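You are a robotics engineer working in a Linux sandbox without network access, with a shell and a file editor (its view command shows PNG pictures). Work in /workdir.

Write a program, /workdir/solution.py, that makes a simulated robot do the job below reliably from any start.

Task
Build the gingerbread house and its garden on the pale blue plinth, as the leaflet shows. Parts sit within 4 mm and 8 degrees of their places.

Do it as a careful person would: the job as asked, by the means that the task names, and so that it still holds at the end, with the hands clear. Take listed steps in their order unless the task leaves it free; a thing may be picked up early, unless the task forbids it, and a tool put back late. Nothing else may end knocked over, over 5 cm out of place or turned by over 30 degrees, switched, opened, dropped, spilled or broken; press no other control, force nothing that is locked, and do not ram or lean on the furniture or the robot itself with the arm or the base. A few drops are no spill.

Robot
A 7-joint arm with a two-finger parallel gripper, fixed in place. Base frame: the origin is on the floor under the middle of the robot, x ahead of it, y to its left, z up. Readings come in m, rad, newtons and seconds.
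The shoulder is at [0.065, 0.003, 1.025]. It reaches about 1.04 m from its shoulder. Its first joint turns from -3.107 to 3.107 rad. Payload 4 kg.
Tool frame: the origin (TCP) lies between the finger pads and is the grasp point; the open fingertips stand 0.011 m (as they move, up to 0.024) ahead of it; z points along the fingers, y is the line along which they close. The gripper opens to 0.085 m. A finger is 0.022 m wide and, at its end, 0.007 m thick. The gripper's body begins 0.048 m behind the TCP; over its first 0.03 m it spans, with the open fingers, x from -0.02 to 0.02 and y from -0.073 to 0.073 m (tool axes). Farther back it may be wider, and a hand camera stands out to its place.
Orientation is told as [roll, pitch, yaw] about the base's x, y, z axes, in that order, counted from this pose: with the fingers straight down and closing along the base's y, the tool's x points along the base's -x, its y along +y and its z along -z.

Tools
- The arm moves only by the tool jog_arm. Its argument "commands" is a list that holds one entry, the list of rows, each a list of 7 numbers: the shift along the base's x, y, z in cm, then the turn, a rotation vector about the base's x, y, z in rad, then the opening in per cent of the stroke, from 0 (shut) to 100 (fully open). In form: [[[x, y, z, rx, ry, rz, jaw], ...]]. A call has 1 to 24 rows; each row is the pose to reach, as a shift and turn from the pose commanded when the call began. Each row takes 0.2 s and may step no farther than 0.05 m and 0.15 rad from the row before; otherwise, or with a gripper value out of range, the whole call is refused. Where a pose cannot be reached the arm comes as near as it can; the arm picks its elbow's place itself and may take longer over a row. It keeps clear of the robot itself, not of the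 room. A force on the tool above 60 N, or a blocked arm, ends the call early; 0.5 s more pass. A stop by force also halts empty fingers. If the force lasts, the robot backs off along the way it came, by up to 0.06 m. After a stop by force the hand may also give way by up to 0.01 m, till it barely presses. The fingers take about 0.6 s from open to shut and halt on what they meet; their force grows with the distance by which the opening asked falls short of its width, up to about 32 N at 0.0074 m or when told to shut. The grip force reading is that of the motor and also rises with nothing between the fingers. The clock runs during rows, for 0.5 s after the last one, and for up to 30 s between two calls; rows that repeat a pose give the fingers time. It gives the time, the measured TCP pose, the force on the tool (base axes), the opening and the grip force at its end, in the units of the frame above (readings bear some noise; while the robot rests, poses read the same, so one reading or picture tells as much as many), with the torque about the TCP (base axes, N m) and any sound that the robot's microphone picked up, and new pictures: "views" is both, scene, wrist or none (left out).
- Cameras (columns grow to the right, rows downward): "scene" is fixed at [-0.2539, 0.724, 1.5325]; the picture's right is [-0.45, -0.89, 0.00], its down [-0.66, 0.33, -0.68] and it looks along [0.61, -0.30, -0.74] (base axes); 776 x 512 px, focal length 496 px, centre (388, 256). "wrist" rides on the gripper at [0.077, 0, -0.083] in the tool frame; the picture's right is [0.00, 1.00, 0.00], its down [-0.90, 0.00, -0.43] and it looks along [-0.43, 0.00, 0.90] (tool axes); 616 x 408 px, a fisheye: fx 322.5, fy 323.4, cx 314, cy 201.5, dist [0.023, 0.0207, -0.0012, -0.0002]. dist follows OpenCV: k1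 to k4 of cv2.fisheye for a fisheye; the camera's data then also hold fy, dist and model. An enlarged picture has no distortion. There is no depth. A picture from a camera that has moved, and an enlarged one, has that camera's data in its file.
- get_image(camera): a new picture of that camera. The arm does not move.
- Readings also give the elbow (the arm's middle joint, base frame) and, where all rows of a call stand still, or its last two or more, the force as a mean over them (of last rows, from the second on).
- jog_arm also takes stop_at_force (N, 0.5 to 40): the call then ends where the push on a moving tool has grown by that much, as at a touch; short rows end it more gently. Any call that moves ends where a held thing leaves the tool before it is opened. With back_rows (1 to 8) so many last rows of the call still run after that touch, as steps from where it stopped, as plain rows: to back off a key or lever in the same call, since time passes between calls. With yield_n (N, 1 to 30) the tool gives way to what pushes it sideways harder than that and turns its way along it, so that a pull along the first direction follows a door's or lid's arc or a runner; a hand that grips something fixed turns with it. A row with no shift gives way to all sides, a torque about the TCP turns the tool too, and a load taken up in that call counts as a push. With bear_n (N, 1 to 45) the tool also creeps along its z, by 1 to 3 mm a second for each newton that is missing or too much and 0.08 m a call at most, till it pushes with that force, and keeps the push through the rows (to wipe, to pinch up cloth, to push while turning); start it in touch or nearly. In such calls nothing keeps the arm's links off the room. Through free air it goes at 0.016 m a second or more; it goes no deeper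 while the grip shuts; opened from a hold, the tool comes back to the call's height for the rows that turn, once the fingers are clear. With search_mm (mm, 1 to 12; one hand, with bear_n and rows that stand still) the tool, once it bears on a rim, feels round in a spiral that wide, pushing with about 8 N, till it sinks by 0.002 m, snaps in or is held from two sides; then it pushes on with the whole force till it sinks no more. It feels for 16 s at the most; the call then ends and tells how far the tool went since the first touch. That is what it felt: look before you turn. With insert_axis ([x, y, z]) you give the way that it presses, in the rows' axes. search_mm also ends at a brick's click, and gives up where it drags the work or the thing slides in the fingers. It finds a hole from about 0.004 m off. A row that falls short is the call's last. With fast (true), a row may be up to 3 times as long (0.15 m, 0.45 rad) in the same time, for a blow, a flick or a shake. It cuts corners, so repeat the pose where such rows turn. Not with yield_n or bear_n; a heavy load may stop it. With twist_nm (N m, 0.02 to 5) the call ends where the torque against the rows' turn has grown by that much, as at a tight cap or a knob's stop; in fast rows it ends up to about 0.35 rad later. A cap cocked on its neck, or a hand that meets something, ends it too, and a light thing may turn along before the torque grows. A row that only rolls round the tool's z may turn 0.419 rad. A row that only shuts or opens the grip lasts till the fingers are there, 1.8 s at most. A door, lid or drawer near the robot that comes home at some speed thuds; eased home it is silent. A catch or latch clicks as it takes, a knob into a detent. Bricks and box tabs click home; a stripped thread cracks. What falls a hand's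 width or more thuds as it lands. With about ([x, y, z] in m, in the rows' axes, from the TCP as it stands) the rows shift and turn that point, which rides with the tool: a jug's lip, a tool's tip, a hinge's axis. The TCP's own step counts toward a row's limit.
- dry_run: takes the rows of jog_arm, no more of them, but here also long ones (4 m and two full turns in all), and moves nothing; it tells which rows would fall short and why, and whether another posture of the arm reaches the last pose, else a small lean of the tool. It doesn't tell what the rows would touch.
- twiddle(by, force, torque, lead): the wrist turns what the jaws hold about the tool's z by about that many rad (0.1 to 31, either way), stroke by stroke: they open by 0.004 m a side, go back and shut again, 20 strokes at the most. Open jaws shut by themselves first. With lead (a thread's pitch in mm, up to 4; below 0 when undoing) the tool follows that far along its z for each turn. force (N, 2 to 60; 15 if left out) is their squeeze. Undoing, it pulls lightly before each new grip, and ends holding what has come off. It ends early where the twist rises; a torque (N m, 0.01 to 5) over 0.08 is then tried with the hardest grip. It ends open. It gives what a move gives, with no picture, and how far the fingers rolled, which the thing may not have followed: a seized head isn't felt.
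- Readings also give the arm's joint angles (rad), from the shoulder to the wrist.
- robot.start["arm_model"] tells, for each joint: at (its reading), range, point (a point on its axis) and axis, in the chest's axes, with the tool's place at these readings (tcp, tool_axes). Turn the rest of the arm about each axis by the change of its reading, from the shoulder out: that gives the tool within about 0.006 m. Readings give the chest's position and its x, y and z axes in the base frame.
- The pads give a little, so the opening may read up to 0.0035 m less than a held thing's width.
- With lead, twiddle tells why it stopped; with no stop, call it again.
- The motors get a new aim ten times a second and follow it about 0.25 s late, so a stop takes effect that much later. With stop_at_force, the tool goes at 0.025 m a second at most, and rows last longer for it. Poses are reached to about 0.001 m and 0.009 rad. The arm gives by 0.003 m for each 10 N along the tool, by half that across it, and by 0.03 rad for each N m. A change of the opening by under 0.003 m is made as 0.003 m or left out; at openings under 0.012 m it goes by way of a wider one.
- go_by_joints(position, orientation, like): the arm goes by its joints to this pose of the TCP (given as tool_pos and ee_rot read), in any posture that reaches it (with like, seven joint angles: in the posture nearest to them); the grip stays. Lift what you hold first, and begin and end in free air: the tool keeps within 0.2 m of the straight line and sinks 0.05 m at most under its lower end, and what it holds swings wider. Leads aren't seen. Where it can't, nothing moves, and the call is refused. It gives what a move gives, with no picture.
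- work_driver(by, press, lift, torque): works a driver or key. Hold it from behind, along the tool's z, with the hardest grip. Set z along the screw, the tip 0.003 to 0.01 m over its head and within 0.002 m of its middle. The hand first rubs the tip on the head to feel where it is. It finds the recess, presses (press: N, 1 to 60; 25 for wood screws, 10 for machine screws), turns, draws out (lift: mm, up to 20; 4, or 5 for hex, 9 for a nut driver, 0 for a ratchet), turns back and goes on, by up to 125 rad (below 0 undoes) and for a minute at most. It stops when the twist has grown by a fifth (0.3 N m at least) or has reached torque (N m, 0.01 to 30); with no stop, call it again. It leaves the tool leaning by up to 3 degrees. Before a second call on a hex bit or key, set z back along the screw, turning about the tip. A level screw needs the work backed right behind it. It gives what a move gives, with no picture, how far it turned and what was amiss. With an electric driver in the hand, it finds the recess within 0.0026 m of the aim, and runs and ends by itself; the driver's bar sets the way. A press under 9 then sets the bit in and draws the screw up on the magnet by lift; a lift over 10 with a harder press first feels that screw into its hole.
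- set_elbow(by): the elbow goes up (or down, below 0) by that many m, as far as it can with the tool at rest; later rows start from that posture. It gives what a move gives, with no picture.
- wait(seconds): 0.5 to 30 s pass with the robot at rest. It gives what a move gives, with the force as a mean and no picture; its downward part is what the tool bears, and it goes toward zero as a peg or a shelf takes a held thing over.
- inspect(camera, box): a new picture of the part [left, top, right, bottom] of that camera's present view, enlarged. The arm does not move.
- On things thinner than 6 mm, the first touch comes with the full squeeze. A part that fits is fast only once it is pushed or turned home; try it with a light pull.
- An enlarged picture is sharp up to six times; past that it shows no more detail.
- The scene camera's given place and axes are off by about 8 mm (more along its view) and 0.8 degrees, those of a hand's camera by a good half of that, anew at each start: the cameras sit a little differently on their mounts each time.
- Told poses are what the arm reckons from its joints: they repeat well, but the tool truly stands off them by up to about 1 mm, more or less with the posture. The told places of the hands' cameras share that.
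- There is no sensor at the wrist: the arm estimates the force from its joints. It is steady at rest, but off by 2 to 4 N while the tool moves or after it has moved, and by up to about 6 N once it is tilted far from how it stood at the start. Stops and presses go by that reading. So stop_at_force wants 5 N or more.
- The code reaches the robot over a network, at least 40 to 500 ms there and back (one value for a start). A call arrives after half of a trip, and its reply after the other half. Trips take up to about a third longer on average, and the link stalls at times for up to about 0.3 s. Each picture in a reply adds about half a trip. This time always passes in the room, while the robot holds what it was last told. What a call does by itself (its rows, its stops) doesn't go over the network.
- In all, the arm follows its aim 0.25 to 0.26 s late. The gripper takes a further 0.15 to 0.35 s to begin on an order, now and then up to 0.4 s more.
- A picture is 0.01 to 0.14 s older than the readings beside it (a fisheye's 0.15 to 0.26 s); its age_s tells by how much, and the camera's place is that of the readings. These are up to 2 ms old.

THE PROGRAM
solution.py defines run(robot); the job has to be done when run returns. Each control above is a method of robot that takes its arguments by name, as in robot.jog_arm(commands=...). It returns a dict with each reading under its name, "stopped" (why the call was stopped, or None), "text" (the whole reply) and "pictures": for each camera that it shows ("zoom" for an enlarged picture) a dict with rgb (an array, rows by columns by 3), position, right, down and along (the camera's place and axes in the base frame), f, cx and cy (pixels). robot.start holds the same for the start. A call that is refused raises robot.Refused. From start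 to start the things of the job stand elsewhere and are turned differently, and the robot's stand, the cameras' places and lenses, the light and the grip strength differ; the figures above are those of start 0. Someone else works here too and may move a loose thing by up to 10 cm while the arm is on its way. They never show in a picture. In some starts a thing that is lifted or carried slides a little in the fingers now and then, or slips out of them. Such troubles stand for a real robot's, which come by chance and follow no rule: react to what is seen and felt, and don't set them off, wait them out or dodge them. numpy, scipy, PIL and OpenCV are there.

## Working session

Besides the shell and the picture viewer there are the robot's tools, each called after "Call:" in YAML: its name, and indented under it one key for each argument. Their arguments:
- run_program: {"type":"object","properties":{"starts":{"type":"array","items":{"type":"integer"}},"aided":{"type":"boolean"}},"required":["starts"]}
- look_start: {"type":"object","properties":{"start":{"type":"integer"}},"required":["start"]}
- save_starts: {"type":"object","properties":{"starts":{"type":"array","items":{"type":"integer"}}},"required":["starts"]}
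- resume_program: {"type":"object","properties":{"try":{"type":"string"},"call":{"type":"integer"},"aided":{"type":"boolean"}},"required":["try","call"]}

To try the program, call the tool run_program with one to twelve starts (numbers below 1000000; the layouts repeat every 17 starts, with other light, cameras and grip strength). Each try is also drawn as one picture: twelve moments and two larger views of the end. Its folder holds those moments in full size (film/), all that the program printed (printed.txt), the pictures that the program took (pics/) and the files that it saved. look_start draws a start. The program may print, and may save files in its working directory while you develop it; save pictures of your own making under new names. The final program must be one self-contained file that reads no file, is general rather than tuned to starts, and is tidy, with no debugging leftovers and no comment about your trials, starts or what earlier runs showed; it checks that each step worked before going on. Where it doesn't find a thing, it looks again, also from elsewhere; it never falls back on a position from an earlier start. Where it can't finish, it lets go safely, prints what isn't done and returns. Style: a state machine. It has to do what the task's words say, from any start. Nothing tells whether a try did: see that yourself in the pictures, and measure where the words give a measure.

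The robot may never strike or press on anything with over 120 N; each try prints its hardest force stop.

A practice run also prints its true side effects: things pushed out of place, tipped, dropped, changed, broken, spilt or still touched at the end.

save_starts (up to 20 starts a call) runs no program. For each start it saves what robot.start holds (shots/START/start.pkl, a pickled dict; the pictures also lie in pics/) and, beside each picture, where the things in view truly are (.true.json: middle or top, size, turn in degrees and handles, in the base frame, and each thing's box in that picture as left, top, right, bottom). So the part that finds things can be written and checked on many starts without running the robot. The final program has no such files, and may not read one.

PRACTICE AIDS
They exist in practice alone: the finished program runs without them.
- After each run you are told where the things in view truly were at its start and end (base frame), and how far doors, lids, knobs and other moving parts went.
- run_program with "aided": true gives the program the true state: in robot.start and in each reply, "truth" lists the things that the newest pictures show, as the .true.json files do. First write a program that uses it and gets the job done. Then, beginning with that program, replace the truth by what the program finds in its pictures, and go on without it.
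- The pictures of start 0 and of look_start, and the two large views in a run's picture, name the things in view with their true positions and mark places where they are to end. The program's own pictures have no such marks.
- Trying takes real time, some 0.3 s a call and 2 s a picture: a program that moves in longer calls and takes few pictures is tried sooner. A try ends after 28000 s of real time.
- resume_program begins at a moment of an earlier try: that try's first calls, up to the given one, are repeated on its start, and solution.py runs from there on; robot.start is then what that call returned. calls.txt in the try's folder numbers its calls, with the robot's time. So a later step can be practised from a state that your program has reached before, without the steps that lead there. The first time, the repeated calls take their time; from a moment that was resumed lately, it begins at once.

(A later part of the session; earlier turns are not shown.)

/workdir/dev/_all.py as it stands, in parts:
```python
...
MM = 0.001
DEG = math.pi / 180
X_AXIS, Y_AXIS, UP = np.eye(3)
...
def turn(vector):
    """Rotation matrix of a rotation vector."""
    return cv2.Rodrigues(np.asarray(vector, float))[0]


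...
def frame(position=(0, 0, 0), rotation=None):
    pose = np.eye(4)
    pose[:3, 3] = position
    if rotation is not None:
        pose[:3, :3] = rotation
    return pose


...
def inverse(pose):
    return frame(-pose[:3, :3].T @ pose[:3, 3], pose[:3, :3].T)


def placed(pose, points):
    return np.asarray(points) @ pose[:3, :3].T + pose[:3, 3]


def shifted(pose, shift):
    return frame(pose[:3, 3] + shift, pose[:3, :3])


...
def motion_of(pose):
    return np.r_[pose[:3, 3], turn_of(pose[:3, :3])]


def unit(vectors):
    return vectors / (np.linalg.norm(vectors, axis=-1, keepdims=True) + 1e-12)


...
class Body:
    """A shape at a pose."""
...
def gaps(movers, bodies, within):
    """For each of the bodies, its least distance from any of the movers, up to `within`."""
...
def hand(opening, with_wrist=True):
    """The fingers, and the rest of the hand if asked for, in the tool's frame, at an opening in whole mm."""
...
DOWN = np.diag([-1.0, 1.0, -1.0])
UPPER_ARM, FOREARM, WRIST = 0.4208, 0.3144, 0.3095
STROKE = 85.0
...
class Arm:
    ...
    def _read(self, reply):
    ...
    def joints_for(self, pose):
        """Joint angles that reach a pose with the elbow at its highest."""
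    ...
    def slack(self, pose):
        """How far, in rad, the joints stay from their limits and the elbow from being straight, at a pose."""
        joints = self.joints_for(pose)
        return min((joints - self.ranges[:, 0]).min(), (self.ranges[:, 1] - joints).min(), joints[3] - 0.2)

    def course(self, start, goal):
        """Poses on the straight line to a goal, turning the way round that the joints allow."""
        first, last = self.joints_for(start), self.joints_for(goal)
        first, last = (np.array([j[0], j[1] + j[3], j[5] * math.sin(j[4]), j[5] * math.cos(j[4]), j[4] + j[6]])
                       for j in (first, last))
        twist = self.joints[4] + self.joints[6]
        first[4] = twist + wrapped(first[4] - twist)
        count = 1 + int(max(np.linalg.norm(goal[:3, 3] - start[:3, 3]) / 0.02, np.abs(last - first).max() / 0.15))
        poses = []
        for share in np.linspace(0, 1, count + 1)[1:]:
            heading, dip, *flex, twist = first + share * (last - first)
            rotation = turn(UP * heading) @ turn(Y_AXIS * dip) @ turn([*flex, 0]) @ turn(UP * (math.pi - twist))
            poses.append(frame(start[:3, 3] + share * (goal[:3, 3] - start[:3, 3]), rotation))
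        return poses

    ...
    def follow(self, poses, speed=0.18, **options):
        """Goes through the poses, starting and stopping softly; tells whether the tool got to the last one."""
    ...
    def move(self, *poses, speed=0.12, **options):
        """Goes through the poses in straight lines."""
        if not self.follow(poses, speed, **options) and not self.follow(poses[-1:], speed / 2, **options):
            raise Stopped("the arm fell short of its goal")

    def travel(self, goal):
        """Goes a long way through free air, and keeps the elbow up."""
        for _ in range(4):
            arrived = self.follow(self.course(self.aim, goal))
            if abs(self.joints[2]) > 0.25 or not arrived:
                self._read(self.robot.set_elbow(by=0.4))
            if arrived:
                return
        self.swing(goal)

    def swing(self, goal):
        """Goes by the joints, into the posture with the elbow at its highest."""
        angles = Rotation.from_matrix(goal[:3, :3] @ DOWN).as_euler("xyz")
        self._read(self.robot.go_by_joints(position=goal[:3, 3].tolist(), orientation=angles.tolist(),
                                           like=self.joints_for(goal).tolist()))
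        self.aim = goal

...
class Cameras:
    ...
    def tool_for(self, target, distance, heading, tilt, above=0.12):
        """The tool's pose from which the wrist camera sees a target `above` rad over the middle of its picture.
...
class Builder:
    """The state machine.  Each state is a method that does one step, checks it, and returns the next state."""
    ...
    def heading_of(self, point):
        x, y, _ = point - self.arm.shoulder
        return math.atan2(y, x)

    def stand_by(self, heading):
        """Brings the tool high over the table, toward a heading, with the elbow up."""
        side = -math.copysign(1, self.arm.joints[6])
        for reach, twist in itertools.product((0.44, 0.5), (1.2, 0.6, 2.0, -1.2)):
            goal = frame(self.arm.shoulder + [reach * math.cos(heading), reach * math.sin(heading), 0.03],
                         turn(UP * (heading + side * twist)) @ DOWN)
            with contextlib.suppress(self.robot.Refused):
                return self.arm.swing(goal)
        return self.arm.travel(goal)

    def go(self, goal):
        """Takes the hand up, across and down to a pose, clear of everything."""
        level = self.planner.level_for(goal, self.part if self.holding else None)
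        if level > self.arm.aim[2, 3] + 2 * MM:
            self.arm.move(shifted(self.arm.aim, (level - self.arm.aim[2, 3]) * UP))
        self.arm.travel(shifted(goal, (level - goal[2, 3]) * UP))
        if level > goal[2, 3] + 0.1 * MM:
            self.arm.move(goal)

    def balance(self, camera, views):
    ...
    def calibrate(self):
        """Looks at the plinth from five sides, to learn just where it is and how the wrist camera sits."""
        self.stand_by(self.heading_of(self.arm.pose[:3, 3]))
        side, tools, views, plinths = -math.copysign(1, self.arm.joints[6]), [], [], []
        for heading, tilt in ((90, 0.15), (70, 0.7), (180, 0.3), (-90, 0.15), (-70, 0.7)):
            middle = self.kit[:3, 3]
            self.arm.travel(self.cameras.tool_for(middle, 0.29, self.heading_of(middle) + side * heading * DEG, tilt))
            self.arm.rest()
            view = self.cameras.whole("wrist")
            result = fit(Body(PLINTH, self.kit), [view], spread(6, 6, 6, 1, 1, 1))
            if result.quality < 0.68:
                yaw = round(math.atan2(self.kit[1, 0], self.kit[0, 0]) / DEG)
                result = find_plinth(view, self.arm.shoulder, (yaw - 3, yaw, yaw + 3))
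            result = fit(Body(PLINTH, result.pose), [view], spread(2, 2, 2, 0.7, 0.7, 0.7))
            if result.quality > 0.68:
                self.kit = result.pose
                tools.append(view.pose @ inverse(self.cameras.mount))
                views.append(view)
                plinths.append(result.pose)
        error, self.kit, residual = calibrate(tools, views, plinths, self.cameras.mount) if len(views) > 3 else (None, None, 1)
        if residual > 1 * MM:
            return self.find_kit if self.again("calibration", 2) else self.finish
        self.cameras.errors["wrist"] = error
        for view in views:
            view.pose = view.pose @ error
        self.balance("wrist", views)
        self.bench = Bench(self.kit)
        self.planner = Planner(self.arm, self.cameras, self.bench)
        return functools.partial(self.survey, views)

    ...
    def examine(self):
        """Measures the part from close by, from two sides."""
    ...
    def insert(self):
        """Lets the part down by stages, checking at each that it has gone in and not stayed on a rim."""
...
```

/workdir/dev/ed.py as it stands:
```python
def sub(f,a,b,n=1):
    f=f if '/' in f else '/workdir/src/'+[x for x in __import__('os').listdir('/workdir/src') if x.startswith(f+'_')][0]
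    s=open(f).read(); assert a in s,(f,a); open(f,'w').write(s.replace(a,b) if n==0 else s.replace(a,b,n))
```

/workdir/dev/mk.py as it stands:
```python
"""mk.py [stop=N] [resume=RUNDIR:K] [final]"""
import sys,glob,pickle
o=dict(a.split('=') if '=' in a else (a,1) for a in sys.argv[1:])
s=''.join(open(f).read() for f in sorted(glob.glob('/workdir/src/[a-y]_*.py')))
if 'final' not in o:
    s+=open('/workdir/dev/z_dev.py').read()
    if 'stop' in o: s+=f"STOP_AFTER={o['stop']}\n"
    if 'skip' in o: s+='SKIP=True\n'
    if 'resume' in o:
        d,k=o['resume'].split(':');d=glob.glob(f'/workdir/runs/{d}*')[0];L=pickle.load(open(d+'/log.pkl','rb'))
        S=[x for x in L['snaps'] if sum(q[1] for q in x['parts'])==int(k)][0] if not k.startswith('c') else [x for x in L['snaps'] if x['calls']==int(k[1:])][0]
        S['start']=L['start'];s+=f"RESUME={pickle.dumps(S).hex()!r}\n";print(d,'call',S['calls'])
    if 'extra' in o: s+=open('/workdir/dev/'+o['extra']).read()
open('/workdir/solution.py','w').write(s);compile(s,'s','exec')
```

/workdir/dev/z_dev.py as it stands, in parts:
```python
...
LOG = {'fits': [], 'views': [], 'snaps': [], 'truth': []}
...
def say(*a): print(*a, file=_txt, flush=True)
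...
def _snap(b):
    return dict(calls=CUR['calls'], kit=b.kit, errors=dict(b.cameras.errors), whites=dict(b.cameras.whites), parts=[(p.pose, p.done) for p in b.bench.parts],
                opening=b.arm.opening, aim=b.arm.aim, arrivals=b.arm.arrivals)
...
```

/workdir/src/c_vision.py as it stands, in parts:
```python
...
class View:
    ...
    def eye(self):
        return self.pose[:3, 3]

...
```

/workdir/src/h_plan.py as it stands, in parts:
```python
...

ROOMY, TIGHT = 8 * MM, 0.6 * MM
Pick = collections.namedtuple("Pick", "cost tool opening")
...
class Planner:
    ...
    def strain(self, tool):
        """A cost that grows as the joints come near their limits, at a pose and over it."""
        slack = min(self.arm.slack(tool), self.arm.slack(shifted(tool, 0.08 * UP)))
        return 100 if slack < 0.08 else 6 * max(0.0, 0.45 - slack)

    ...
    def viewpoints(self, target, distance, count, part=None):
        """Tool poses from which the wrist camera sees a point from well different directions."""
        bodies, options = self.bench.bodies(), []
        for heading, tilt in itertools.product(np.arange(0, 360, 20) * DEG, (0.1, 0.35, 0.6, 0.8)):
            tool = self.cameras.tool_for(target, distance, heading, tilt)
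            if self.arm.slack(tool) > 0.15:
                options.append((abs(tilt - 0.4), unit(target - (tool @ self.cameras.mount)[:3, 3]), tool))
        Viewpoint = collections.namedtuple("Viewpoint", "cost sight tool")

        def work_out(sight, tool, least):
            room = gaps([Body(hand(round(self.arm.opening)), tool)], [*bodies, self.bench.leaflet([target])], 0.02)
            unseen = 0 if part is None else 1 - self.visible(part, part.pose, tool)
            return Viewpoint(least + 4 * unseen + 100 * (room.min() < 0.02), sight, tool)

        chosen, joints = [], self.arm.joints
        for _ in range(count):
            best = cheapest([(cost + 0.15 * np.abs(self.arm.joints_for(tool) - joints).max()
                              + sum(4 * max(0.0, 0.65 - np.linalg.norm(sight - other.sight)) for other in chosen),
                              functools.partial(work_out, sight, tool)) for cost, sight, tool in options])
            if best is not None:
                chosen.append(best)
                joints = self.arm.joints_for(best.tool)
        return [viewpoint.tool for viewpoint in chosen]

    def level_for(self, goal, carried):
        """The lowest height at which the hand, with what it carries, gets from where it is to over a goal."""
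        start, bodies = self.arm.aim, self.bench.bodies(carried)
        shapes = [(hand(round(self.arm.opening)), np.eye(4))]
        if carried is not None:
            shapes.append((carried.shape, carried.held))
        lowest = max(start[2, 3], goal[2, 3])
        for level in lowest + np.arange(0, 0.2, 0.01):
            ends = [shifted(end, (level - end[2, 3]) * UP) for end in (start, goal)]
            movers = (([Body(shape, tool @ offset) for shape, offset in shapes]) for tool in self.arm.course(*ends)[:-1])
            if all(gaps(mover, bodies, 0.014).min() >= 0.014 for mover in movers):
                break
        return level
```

View /workdir/runs/018_start26/film.png

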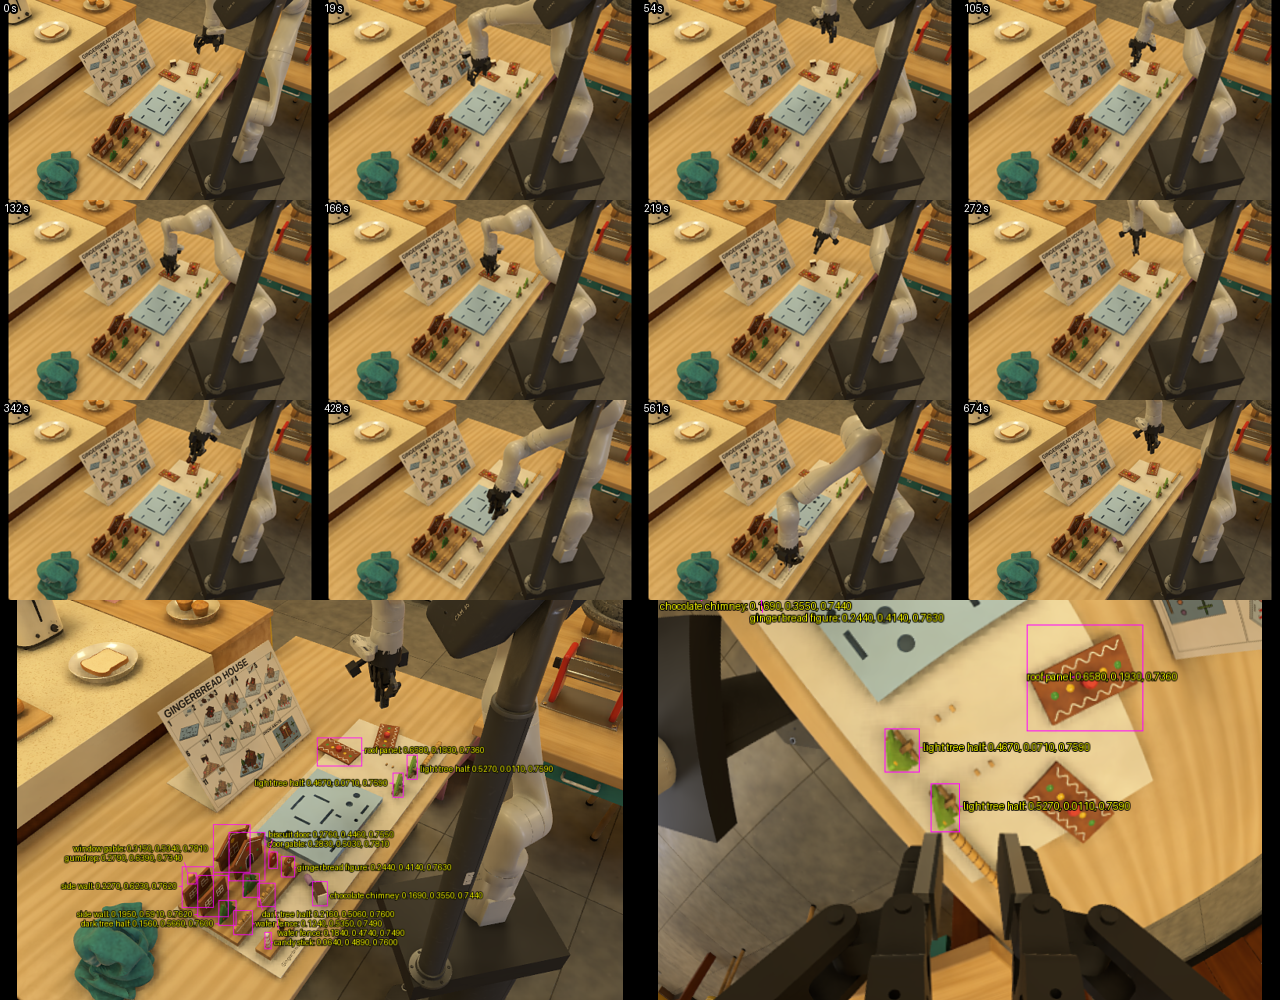

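```bash
cd /workdir && python - <<'E'
import sys,re; sys.path.insert(0,'/workdir/dev')
from ed import sub
s=open('src/h_plan.py').read()
s=s[:s.index('    def level_for(')]+'''    def crossing(self, goal, carried):
        """The lowest arch on which the hand, with what it carries, gets from over where it is to over a goal."""
        bodies, shapes = self.bench.bodies(carried), [(hand(round(self.arm.opening)), np.eye(4))]
        if carried is not None:
            shapes.append((carried.shape, carried.held))
        tools, rises = [self.arm.aim, *self.arm.course(self.arm.aim, goal)], []
        for tool in tools:
            for rise in np.arange(0, 0.25, 0.008):
                raised = self.arm.within_reach(shifted(tool, rise * UP))
                if gaps([Body(shape, raised @ offset) for shape, offset in shapes], bodies, CLEAR).min() >= CLEAR:
                    break
            rises.append(rise)
        arch = np.array(rises)
        for first, last in itertools.combinations(range(len(arch)), 2):
            arch[first:last + 1] = np.maximum(arch[first:last + 1], np.linspace(rises[first], rises[last], last - first + 1))
        return [self.arm.within_reach(shifted(tool, rise * UP)) for tool, rise in zip(tools, arch)]
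'''
open('src/h_plan.py','w').write(s)
sub('h','ROOMY, TIGHT = 8 * MM, 0.6 * MM','CLEAR, ROOMY, TIGHT = 15 * MM, 8 * MM, 0.6 * MM')
sub('h','''        return 100 if slack < 0.08 else 6 * max(0.0, 0.45 - slack)''','''        wound = abs(self.arm.joints_for(tool)[6]) > 2.9
        return 100 if slack < 0.08 else 6 * max(0.0, 0.45 - slack) + 0.7 * wound''')
sub('h','''            if self.arm.slack(tool) > 0.15:''','''            if self.arm.slack(tool) > 0.15 and abs(self.arm.joints_for(tool)[6]) < 2.9:''')
sub('e','''        """How far, in rad, the joints stay from their limits and the elbow from being straight, at a pose."""
        joints = self.joints_for(pose)
        return min((joints - self.ranges[:, 0]).min(), (self.ranges[:, 1] - joints).min(), joints[3] - 0.2)
''','''        """How far, in rad, the joints stay from their limits and the elbow from being straight, at a pose.

        The last joint is left out: a small swing of the elbow makes up for what it lacks of a whole turn.
        """
        joints = self.joints_for(pose)
        return min((joints - self.ranges[:, 0])[:6].min(), (self.ranges[:, 1] - joints)[:6].min(), joints[3] - 0.2)

    def within_reach(self, pose):
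        """A pose, drawn in toward the shoulder if the arm would have to be straight for it."""
        reach = pose[:3, 3] - WRIST * pose[:3, 2] - self.shoulder
        spare = math.sqrt(LONGEST ** 2 - reach[2] ** 2) - math.hypot(*reach[:2])
        return shifted(pose, unit(reach * [1, 1, 0]) * min(0.0, spare))
''')
sub('e','UPPER_ARM, FOREARM, WRIST = 0.4208, 0.3144, 0.3095','UPPER_ARM, FOREARM, WRIST, LONGEST = 0.4208, 0.3144, 0.3095, 0.729')
sub('e','''    def travel(self, goal):
        """Goes a long way through free air, and keeps the elbow up."""
        for _ in range(4):
            arrived = self.follow(self.course(self.aim, goal))
            if abs(self.joints[2]) > 0.25 or not arrived:
                self._read(self.robot.set_elbow(by=0.4))
            if arrived:
                return
        self.swing(goal)
''','''    def travel(self, poses):
        """Goes a long way through free air, and keeps the elbow up."""
        for _ in range(4):
            arrived = self.follow(poses)
            if abs(self.joints[2]) > 0.25 or not arrived:
                self._read(self.robot.set_elbow(by=0.4))
            if arrived:
                return
            misses = [np.linalg.norm(motion_of(inverse(pose) @ self.pose) * [5, 5, 5, 1, 1, 1]) for pose in poses]
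            poses = poses[np.argmin(misses):]
        self.swing(poses[-1])
''')
sub('i','''        return self.arm.travel(goal)''','''        return self.arm.travel(self.arm.course(self.arm.aim, goal))''')
sub('i','''        level = self.planner.level_for(goal, self.part if self.holding else None)
        if level > self.arm.aim[2, 3] + 2 * MM:
            self.arm.move(shifted(self.arm.aim, (level - self.arm.aim[2, 3]) * UP))
        self.arm.travel(shifted(goal, (level - goal[2, 3]) * UP))
        if level > goal[2, 3] + 0.1 * MM:
            self.arm.move(goal)
''','''        first, *arch = self.planner.crossing(goal, self.part if self.holding else None)
        if first[2, 3] > self.arm.aim[2, 3] + 1 * MM:
            self.arm.move(first)
        self.arm.travel(arch)
        if np.linalg.norm(arch[-1][:3, 3] - goal[:3, 3]) > 0.1 * MM:
            self.arm.move(goal)
''')
sub('i','''            self.arm.travel(self.cameras.tool_for(middle, 0.29, self.heading_of(middle) + side * heading * DEG, tilt))
''','''            tool = self.cameras.tool_for(middle, 0.29, self.heading_of(middle) + side * heading * DEG, tilt)
            self.arm.travel(self.arm.course(self.arm.aim, tool))
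''')
sub('e','''            poses.append(frame(start[:3, 3] + share * (goal[:3, 3] - start[:3, 3]), rotation))''','''            poses.append(self.within_reach(frame(start[:3, 3] + share * (goal[:3, 3] - start[:3, 3]), rotation)))''')
E
cat > dev/x_look.py <<'E'
def _c(self):
    for p in self.bench.parts:
        if p.home is None and p.pose is not None:
            self.part=p; Builder.search=lambda s,*a: None; say('EX',p.name); r=self.examine()
        if p.home is None:
            K=None if p.pose is None else inverse(self.kit)@p.pose
            print(p.name, K is not None and f'{(placed(K,p.shape.middle)/MM).round()} up{K[2,:3].round(2)}')
    LOG['snaps'].append(_snap(self))
Builder.choose=_c
E
python dev/mk.py extra=x_look.py
```

```text
(no output)
```

Call:
run_program:
  starts: [17,18,22,24,27,28,32,33]

```text
start 17: the program ran to its end; ended at 189 s after 86 calls; force stops 0; side effects: none; picture: runs/019_start17/film.png
truly, at the start (base frame, m): candy stick middle [0.064, 0.629, 0.76], turned -45.0 degrees; window gable middle [0.315, 0.675, 0.781], turned -45.0 degrees; side wall middle [0.226, 0.764, 0.762], turned -45.0 degrees; side wall middle [0.194, 0.732, 0.762], turned -45.0 degrees; chocolate chimney middle [0.649, 0.088, 0.742], turned -57.0 degrees; door gable middle [0.283, 0.643, 0.781], turned -45.0 degrees; dark tree half middle [0.156, 0.707, 0.76], turned -45.0 degrees; dark tree half middle [0.216, 0.647, 0.76], turned -45.0 degrees; biscuit door middle [0.276, 0.587, 0.755], turned -45.0 degrees; gingerbread figure middle [0.244, 0.555, 0.763], turned -45.0 degrees; wafer fence middle [0.124, 0.675, 0.749], turned -45.0 degrees; wafer fence middle [0.184, 0.615, 0.749], turned -45.0 degrees; light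 tree half middle [0.467, 0.212, 0.759], turned -45.0 degrees; roof panel middle [0.614, 0.356, 0.736], turned 113.0 degrees; gumdrop middle [0.004, 0.57, 0.729], turned -45.0 degrees; light tree half middle [0.527, 0.152, 0.759], turned -45.0 degrees
truly, at the end (base frame, m): candy stick middle [0.064, 0.629, 0.76], turned -45.0 degrees; window gable middle [0.315, 0.675, 0.781], turned -45.0 degrees; side wall middle [0.226, 0.764, 0.762], turned -45.0 degrees; side wall middle [0.194, 0.732, 0.762], turned -45.0 degrees; chocolate chimney middle [0.649, 0.088, 0.742], turned -57.0 degrees; door gable middle [0.283, 0.643, 0.781], turned -45.0 degrees; dark tree half middle [0.156, 0.707, 0.76], turned -45.0 degrees; dark tree half middle [0.216, 0.647, 0.76], turned -45.0 degrees; biscuit door middle [0.276, 0.587, 0.755], turned -45.0 degrees; gingerbread figure middle [0.244, 0.555, 0.763], turned -45.0 degrees; wafer fence middle [0.124, 0.675, 0.749], turned -45.0 degrees; wafer fence middle [0.184, 0.615, 0.749], turned -45.0 degrees; light tree half middle [0.467, 0.212, 0.759], turned -45.0 degrees; roof panel middle [0.614, 0.356, 0.736], turned 113.0 degrees; gumdrop middle [0.004, 0.57, 0.729], turned -45.0 degrees; light tree half middle [0.527, 0.152, 0.759], turned -45.0 degrees
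left roof panel [  85. -203.   -6.] up[0.   0.03 1.  ]
right roof panel [  22. -358.   -7.] up[0.   0.01 1.  ]
ridge roll [ -55. -235.   -9.] up[0. 0. 1.]
chimney [ -80. -416.    1.] up[0.18 0.01 0.98]
orange gumdrop [-194.  381.  -11.] up[-0.99 -0.    0.11]
purple gumdrop [148. 138.  -6.] up[0.01 0.03 1.  ]

start 18: the program ran to its end; ended at 166 s after 81 calls; force stops 0; side effects: none; picture: runs/019_start18/film.png
truly, at the start (base frame, m): candy stick middle [0.064, 0.629, 0.76], turned -45.0 degrees; window gable middle [0.315, 0.675, 0.781], turned -45.0 degrees; side wall middle [0.226, 0.764, 0.762], turned -45.0 degrees; side wall middle [0.195, 0.732, 0.762], turned -45.0 degrees; chocolate chimney middle [0.677, 0.149, 0.745], turned 77.0 degrees; door gable middle [0.283, 0.643, 0.781], turned -45.0 degrees; dark tree half middle [0.156, 0.707, 0.76], turned -45.0 degrees; dark tree half middle [0.216, 0.647, 0.76], turned -45.0 degrees; biscuit door middle [0.276, 0.587, 0.755], turned -45.0 degrees; gingerbread figure middle [0.244, 0.555, 0.763], turned -45.0 degrees; wafer fence middle [0.124, 0.675, 0.749], turned -45.0 degrees; wafer fence middle [0.184, 0.615, 0.749], turned -45.0 degrees; light tree half middle [0.467, 0.212, 0.759], turned -45.0 degrees; roof panel middle [0.594, 0.325, 0.736], turned -45.0 degrees; gumdrop middle [0.025, 0.728, 0.734], turned 155.0 degrees; light tree half middle [0.527, 0.152, 0.759], turned -45.0 degrees
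truly, at the end (base frame, m): candy stick middle [0.064, 0.629, 0.76], turned -45.0 degrees; window gable middle [0.315, 0.675, 0.781], turned -45.0 degrees; side wall middle [0.226, 0.764, 0.762], turned -45.0 degrees; side wall middle [0.195, 0.732, 0.762], turned -45.0 degrees; chocolate chimney middle [0.677, 0.149, 0.745], turned 77.0 degrees; door gable middle [0.283, 0.643, 0.781], turned -45.0 degrees; dark tree half middle [0.156, 0.707, 0.76], turned -45.0 degrees; dark tree half middle [0.216, 0.647, 0.76], turned -45.0 degrees; biscuit door middle [0.276, 0.587, 0.755], turned -45.0 degrees; gingerbread figure middle [0.244, 0.555, 0.763], turned -45.0 degrees; wafer fence middle [0.124, 0.675, 0.749], turned -45.0 degrees; wafer fence middle [0.184, 0.615, 0.749], turned -45.0 degrees; light tree half middle [0.467, 0.212, 0.759], turned -45.0 degrees; roof panel middle [0.594, 0.325, 0.736], turned -45.0 degrees; gumdrop middle [0.025, 0.728, 0.734], turned 155.0 degrees; light tree half middle [0.527, 0.152, 0.759], turned -45.0 degrees
left roof panel [  50. -210.   -6.] up[ 0.   -0.01  1.  ]
right roof panel [ 107. -376.   -6.] up[0.   0.01 1.  ]
ridge roll [ -55. -235.   -8.] up[0.01 0.   1.  ]
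chimney [ -16. -393.    4.] up[-0. -0.  1.]
orange gumdrop [-68. 477.  -7.] up[-0.02  0.06  1.  ]
purple gumdrop [146. 145.  -6.] up[0.   0.02 1.  ]

start 22: the program ran to its end; ended at 162 s after 85 calls; force stops 0; side effects: none; picture: runs/019_start22/film.png
truly, at the start (base frame, m): candy stick middle [0.39, 0.5, 0.76], turned -90.0 degrees; window gable middle [0.6, 0.355, 0.781], turned -90.0 degrees; side wall middle [0.6, 0.48, 0.762], turned -90.0 degrees; side wall middle [0.555, 0.48, 0.762], turned -90.0 degrees; chocolate chimney middle [0.526, -0.209, 0.745], turned 86.0 degrees; door gable middle [0.555, 0.355, 0.781], turned -90.0 degrees; dark tree half middle [0.51, 0.49, 0.76], turned -90.0 degrees; dark tree half middle [0.51, 0.405, 0.76], turned -90.0 degrees; biscuit door middle [0.51, 0.32, 0.755], turned -90.0 degrees; gingerbread figure middle [0.465, 0.32, 0.763], turned -90.0 degrees; wafer fence middle [0.465, 0.49, 0.749], turned -90.0 degrees; wafer fence middle [0.465, 0.405, 0.749], turned -90.0 degrees; light tree half middle [0.38, -0.08, 0.759], turned -90.0 degrees; roof panel middle [0.642, -0.103, 0.734], turned -2.0 degrees; gumdrop middle [0.424, 0.424, 0.74], turned -13.0 degrees; light tree half middle [0.38, -0.165, 0.759], turned -90.0 degrees
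truly, at the end (base frame, m): candy stick middle [0.39, 0.5, 0.76], turned -90.0 degrees; window gable middle [0.6, 0.355, 0.781], turned -90.0 degrees; side wall middle [0.6, 0.48, 0.762], turned -90.0 degrees; side wall middle [0.555, 0.48, 0.762], turned -90.0 degrees; chocolate chimney middle [0.526, -0.209, 0.745], turned 86.0 degrees; door gable middle [0.555, 0.355, 0.781], turned -90.0 degrees; dark tree half middle [0.51, 0.49, 0.76], turned -90.0 degrees; dark tree half middle [0.51, 0.405, 0.76], turned -90.0 degrees; biscuit door middle [0.51, 0.32, 0.755], turned -90.0 degrees; gingerbread figure middle [0.465, 0.32, 0.763], turned -90.0 degrees; wafer fence middle [0.465, 0.49, 0.749], turned -90.0 degrees; wafer fence middle [0.465, 0.405, 0.749], turned -90.0 degrees; light tree half middle [0.38, -0.08, 0.759], turned -90.0 degrees; roof panel middle [0.642, -0.103, 0.734], turned -2.0 degrees; gumdrop middle [0.424, 0.424, 0.74], turned -13.0 degrees; light tree half middle [0.38, -0.165, 0.759], turned -90.0 degrees
left roof panel [ 135. -339.   -7.] up[-0.09  0.03  1.  ]
right roof panel [ 143. -222.   -7.] up[ 0.   -0.15  0.99]
ridge roll [-159. -183.   -7.] up[0.01 0.   1.  ]
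chimney [  27. -328.    3.] up[-0.01  0.01  1.  ]
orange gumdrop [-78. 304.  -0.] up[-0.02 -0.02  1.  ]
purple gumdrop [-73. 169.  -0.] up[-0.02  0.01  1.  ]

start 24: the program ran to its end; ended at 171 s after 89 calls; force stops 0; side effects: none; picture: runs/019_start24/film.png
truly, at the start (base frame, m): candy stick middle [0.028, 0.665, 0.76], turned -45.0 degrees; window gable middle [0.279, 0.711, 0.781], turned -45.0 degrees; side wall middle [0.191, 0.799, 0.762], turned -45.0 degrees; side wall middle [0.159, 0.767, 0.762], turned -45.0 degrees; chocolate chimney middle [0.543, 0.099, 0.745], turned -82.0 degrees; door gable middle [0.247, 0.679, 0.781], turned -45.0 degrees; dark tree half middle [0.12, 0.742, 0.76], turned -45.0 degrees; dark tree half middle [0.18, 0.682, 0.76], turned -45.0 degrees; biscuit door middle [0.24, 0.622, 0.755], turned -45.0 degrees; gingerbread figure middle [0.209, 0.59, 0.763], turned -45.0 degrees; wafer fence middle [0.088, 0.711, 0.749], turned -45.0 degrees; wafer fence middle [0.148, 0.651, 0.749], turned -45.0 degrees; light tree half middle [0.431, 0.247, 0.759], turned -45.0 degrees; roof panel middle [0.691, 0.333, 0.736], turned 156.0 degrees; gumdrop middle [0.014, 0.786, 0.734], turned -112.0 degrees; light tree half middle [0.491, 0.187, 0.759], turned -45.0 degrees
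truly, at the end (base frame, m): candy stick middle [0.028, 0.665, 0.76], turned -45.0 degrees; window gable middle [0.279, 0.711, 0.781], turned -45.0 degrees; side wall middle [0.191, 0.799, 0.762], turned -45.0 degrees; side wall middle [0.159, 0.767, 0.762], turned -45.0 degrees; chocolate chimney middle [0.543, 0.099, 0.745], turned -82.0 degrees; door gable middle [0.247, 0.679, 0.781], turned -45.0 degrees; dark tree half middle [0.12, 0.742, 0.76], turned -45.0 degrees; dark tree half middle [0.18, 0.682, 0.76], turned -45.0 degrees; biscuit door middle [0.24, 0.622, 0.755], turned -45.0 degrees; gingerbread figure middle [0.209, 0.59, 0.763], turned -45.0 degrees; wafer fence middle [0.088, 0.711, 0.749], turned -45.0 degrees; wafer fence middle [0.148, 0.651, 0.749], turned -45.0 degrees; light tree half middle [0.431, 0.247, 0.759], turned -45.0 degrees; roof panel middle [0.691, 0.333, 0.736], turned 156.0 degrees; gumdrop middle [0.014, 0.786, 0.734], turned -112.0 degrees; light tree half middle [0.491, 0.187, 0.759], turned -45.0 degrees
left roof panel [ 124. -322.   -6.] up[-0.01 -0.01  1.  ]
right roof panel [  -3. -383.   -6.] up[0.01 0.02 1.  ]
ridge roll [ -54. -235.   -8.] up[0. 0. 1.]
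chimney [-145. -384.    5.] up[-0.    0.01  1.  ]
orange gumdrop [-36. 475.  -6.] up[0.   0.01 1.  ]
purple gumdrop [-127.  177.    1.] up[-0.    0.01  1.  ]

start 27: the program ran to its end; ended at 183 s after 87 calls; force stops 0; side effects: none; picture: runs/019_start27/film.png
truly, at the start (base frame, m): candy stick middle [0.064, 0.559, 0.76], turned -45.0 degrees; window gable middle [0.315, 0.605, 0.781], turned -45.0 degrees; side wall middle [0.226, 0.693, 0.762], turned -45.0 degrees; side wall middle [0.195, 0.661, 0.762], turned -45.0 degrees; chocolate chimney middle [0.711, 0.112, 0.745], turned -48.0 degrees; door gable middle [0.283, 0.573, 0.781], turned -45.0 degrees; dark tree half middle [0.156, 0.636, 0.76], turned -45.0 degrees; dark tree half middle [0.216, 0.576, 0.76], turned -45.0 degrees; biscuit door middle [0.276, 0.516, 0.755], turned -45.0 degrees; gingerbread figure middle [0.244, 0.484, 0.763], turned -45.0 degrees; wafer fence middle [0.124, 0.605, 0.749], turned -45.0 degrees; wafer fence middle [0.184, 0.544, 0.749], turned -45.0 degrees; light tree half middle [0.467, 0.141, 0.759], turned -45.0 degrees; roof panel middle [0.346, 0.179, 0.735], turned 45.0 degrees; gumdrop middle [0.004, 0.553, 0.74], turned -11.0 degrees; light tree half middle [0.527, 0.081, 0.759], turned -45.0 degrees
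truly, at the end (base frame, m): candy stick middle [0.064, 0.559, 0.76], turned -45.0 degrees; window gable middle [0.315, 0.605, 0.781], turned -45.0 degrees; side wall middle [0.226, 0.693, 0.762], turned -45.0 degrees; chocolate chimney middle [0.711, 0.112, 0.745], turned -48.0 degrees; door gable middle [0.283, 0.573, 0.781], turned -45.0 degrees; biscuit door middle [0.276, 0.516, 0.755], turned -45.0 degrees; gingerbread figure middle [0.244, 0.484, 0.763], turned -45.0 degrees; wafer fence middle [0.124, 0.605, 0.749], turned -45.0 degrees; light tree half middle [0.467, 0.141, 0.759], turned -45.0 degrees; roof panel middle [0.346, 0.179, 0.735], turned 45.0 degrees; gumdrop middle [0.004, 0.553, 0.74], turned -11.0 degrees; light tree half middle [0.527, 0.081, 0.759], turned -45.0 degrees; roof panel middle [0.593, 0.273, 0.736], turned -55.0 degrees; candy stick middle [0.099, 0.523, 0.76], turned -45.0 degrees; gumdrop middle [0.308, 0.286, 0.74], turned -136.0 degrees; wafer roll middle [0.513, 0.134, 0.733], turned -45.0 degrees
left roof panel [-179.  -88.   -7.] up[ 0.   -0.16  0.99]
right roof panel [  62. -195.   -6.] up[ 0.   -0.02  1.  ]
ridge roll [ -93. -238.   -9.] up[0. 0. 1.]
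chimney [  32. -393.    3.] up[0.01 0.02 1.  ]
orange gumdrop [-156.  418.    0.] up[ 0.02 -0.01  1.  ]
purple gumdrop [-130.   14.    0.] up[-0.    0.01  1.  ]

start 28: the program ran to its end; ended at 169 s after 86 calls; force stops 0; side effects: none; picture: runs/019_start28/film.png
truly, at the start (base frame, m): candy stick middle [0.099, 0.523, 0.76], turned -45.0 degrees; window gable middle [0.35, 0.569, 0.781], turned -45.0 degrees; side wall middle [0.262, 0.658, 0.762], turned -45.0 degrees; side wall middle [0.23, 0.626, 0.762], turned -45.0 degrees; chocolate chimney middle [0.738, 0.051, 0.745], turned 53.0 degrees; door gable middle [0.318, 0.537, 0.781], turned -45.0 degrees; dark tree half middle [0.191, 0.601, 0.76], turned -45.0 degrees; dark tree half middle [0.251, 0.541, 0.76], turned -45.0 degrees; biscuit door middle [0.311, 0.481, 0.755], turned -45.0 degrees; gingerbread figure middle [0.279, 0.449, 0.763], turned -45.0 degrees; wafer fence middle [0.159, 0.569, 0.749], turned -45.0 degrees; wafer fence middle [0.219, 0.509, 0.749], turned -45.0 degrees; light tree half middle [0.502, 0.106, 0.759], turned -45.0 degrees; roof panel middle [0.619, 0.191, 0.736], turned -62.0 degrees; gumdrop middle [0.079, 0.676, 0.734], turned 139.0 degrees; light tree half middle [0.562, 0.046, 0.759], turned -45.0 degrees
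truly, at the end (base frame, m): candy stick middle [0.099, 0.523, 0.76], turned -45.0 degrees; window gable middle [0.35, 0.569, 0.781], turned -45.0 degrees; side wall middle [0.262, 0.658, 0.762], turned -45.0 degrees; side wall middle [0.23, 0.626, 0.762], turned -45.0 degrees; chocolate chimney middle [0.738, 0.051, 0.745], turned 53.0 degrees; door gable middle [0.318, 0.537, 0.781], turned -45.0 degrees; dark tree half middle [0.191, 0.601, 0.76], turned -45.0 degrees; dark tree half middle [0.251, 0.541, 0.76], turned -45.0 degrees; biscuit door middle [0.311, 0.481, 0.755], turned -45.0 degrees; gingerbread figure middle [0.279, 0.449, 0.763], turned -45.0 degrees; wafer fence middle [0.159, 0.569, 0.749], turned -45.0 degrees; wafer fence middle [0.219, 0.509, 0.749], turned -45.0 degrees; light tree half middle [0.502, 0.106, 0.759], turned -45.0 degrees; roof panel middle [0.619, 0.191, 0.736], turned -62.0 degrees; gumdrop middle [0.079, 0.676, 0.734], turned 139.0 degrees; light tree half middle [0.562, 0.046, 0.759], turned -45.0 degrees
left roof panel [  23. -223.   -6.] up[-0.   -0.01  1.  ]
right roof panel [  93. -324.   -7.] up[ 0.   -0.01  1.  ]
ridge roll [-121. -402.   -7.] up[-0. -0.  1.]
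chimney [   7. -405.    3.] up[0.01 0.01 1.  ]
orange gumdrop [-15. 502. -10.] up[-0.01 -0.01  1.  ]
purple gumdrop [-113.  181.   -2.] up[-0.01  0.01  1.  ]

start 32: the program ran to its end; ended at 172 s after 87 calls; force stops 0; side effects: none; picture: runs/019_start32/film.png
truly, at the start (base frame, m): candy stick middle [0.028, 0.523, 0.76], turned -45.0 degrees; window gable middle [0.279, 0.569, 0.781], turned -45.0 degrees; side wall middle [0.191, 0.658, 0.762], turned -45.0 degrees; side wall middle [0.159, 0.626, 0.762], turned -45.0 degrees; chocolate chimney middle [0.366, 0.118, 0.745], turned 145.0 degrees; door gable middle [0.248, 0.537, 0.781], turned -45.0 degrees; dark tree half middle [0.12, 0.601, 0.76], turned -45.0 degrees; dark tree half middle [0.18, 0.541, 0.76], turned -45.0 degrees; biscuit door middle [0.241, 0.481, 0.755], turned -45.0 degrees; gingerbread figure middle [0.209, 0.449, 0.763], turned -45.0 degrees; wafer fence middle [0.089, 0.569, 0.749], turned -45.0 degrees; wafer fence middle [0.149, 0.509, 0.749], turned -45.0 degrees; light tree half middle [0.431, 0.106, 0.759], turned -45.0 degrees; roof panel middle [0.543, 0.209, 0.736], turned 138.0 degrees; gumdrop middle [0.108, 0.501, 0.74], turned -131.0 degrees; light tree half middle [0.491, 0.046, 0.759], turned -45.0 degrees
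truly, at the end (base frame, m): candy stick middle [0.028, 0.523, 0.76], turned -45.0 degrees; window gable middle [0.279, 0.569, 0.781], turned -45.0 degrees; side wall middle [0.191, 0.658, 0.762], turned -45.0 degrees; side wall middle [0.159, 0.626, 0.762], turned -45.0 degrees; chocolate chimney middle [0.366, 0.118, 0.745], turned 145.0 degrees; door gable middle [0.248, 0.537, 0.781], turned -45.0 degrees; dark tree half middle [0.12, 0.601, 0.76], turned -45.0 degrees; dark tree half middle [0.18, 0.541, 0.76], turned -45.0 degrees; biscuit door middle [0.241, 0.481, 0.755], turned -45.0 degrees; gingerbread figure middle [0.209, 0.449, 0.763], turned -45.0 degrees; wafer fence middle [0.089, 0.569, 0.749], turned -45.0 degrees; wafer fence middle [0.149, 0.509, 0.749], turned -45.0 degrees; light tree half middle [0.431, 0.106, 0.759], turned -45.0 degrees; roof panel middle [0.543, 0.209, 0.736], turned 138.0 degrees; gumdrop middle [0.108, 0.501, 0.74], turned -131.0 degrees; light tree half middle [0.491, 0.046, 0.759], turned -45.0 degrees
left roof panel [  33. -207.   -5.] up[-0.01 -0.02  1.  ]
right roof panel [ -30. -375.   -4.] up[ 0.01 -0.01  1.  ]
ridge roll [ -54. -236.   -8.] up[-0.  0.  1.]
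chimney [-159. -145.    3.] up[0.   0.02 1.  ]
orange gumdrop [-71. 308.  -0.] up[-0.01  0.02  1.  ]
purple gumdrop [-105.  175.   -1.] up[-0.   -0.02  1.  ]

start 33: the program ran to its end; ended at 167 s after 89 calls; force stops 0; side effects: none; picture: runs/019_start33/film.png
truly, at the start (base frame, m): candy stick middle [-0.007, 0.629, 0.76], turned -45.0 degrees; window gable middle [0.244, 0.675, 0.781], turned -45.0 degrees; side wall middle [0.156, 0.764, 0.762], turned -45.0 degrees; side wall middle [0.124, 0.732, 0.762], turned -45.0 degrees; chocolate chimney middle [0.327, 0.209, 0.742], turned 75.0 degrees; door gable middle [0.212, 0.643, 0.781], turned -45.0 degrees; dark tree half middle [0.085, 0.707, 0.76], turned -45.0 degrees; dark tree half middle [0.145, 0.647, 0.76], turned -45.0 degrees; biscuit door middle [0.205, 0.587, 0.755], turned -45.0 degrees; gingerbread figure middle [0.173, 0.555, 0.763], turned -45.0 degrees; wafer fence middle [0.053, 0.675, 0.749], turned -45.0 degrees; wafer fence middle [0.113, 0.615, 0.749], turned -45.0 degrees; light tree half middle [0.396, 0.212, 0.759], turned -45.0 degrees; roof panel middle [0.541, 0.282, 0.736], turned 73.0 degrees; gumdrop middle [0.033, 0.524, 0.74], turned 138.0 degrees; light tree half middle [0.456, 0.152, 0.759], turned -45.0 degrees
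truly, at the end (base frame, m): candy stick middle [-0.007, 0.629, 0.76], turned -45.0 degrees; window gable middle [0.244, 0.675, 0.781], turned -45.0 degrees; side wall middle [0.156, 0.764, 0.762], turned -45.0 degrees; side wall middle [0.124, 0.732, 0.762], turned -45.0 degrees; chocolate chimney middle [0.327, 0.209, 0.742], turned 75.0 degrees; door gable middle [0.212, 0.643, 0.781], turned -45.0 degrees; dark tree half middle [0.085, 0.707, 0.76], turned -45.0 degrees; dark tree half middle [0.145, 0.647, 0.76], turned -45.0 degrees; biscuit door middle [0.205, 0.587, 0.755], turned -45.0 degrees; gingerbread figure middle [0.173, 0.555, 0.763], turned -45.0 degrees; wafer fence middle [0.053, 0.675, 0.749], turned -45.0 degrees; wafer fence middle [0.113, 0.615, 0.749], turned -45.0 degrees; light tree half middle [0.396, 0.212, 0.759], turned -45.0 degrees; roof panel middle [0.541, 0.282, 0.736], turned 73.0 degrees; gumdrop middle [0.033, 0.524, 0.74], turned 138.0 degrees; light tree half middle [0.456, 0.152, 0.759], turned -45.0 degrees
left roof panel [  31. -253.   -6.] up[ 0.   -0.02  1.  ]
right roof panel [  83. -401.   -7.] up[ 0.01 -0.    1.  ]
ridge roll [-179. -399.  -15.] up[0. 0. 1.]
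chimney [-171. -152.    1.] up[0.18 0.01 0.98]
orange gumdrop [-155.  278.    0.] up[0.01 0.   1.  ]
purple gumdrop [-117.  221.   -0.] up[-0. -0.  1.]
```

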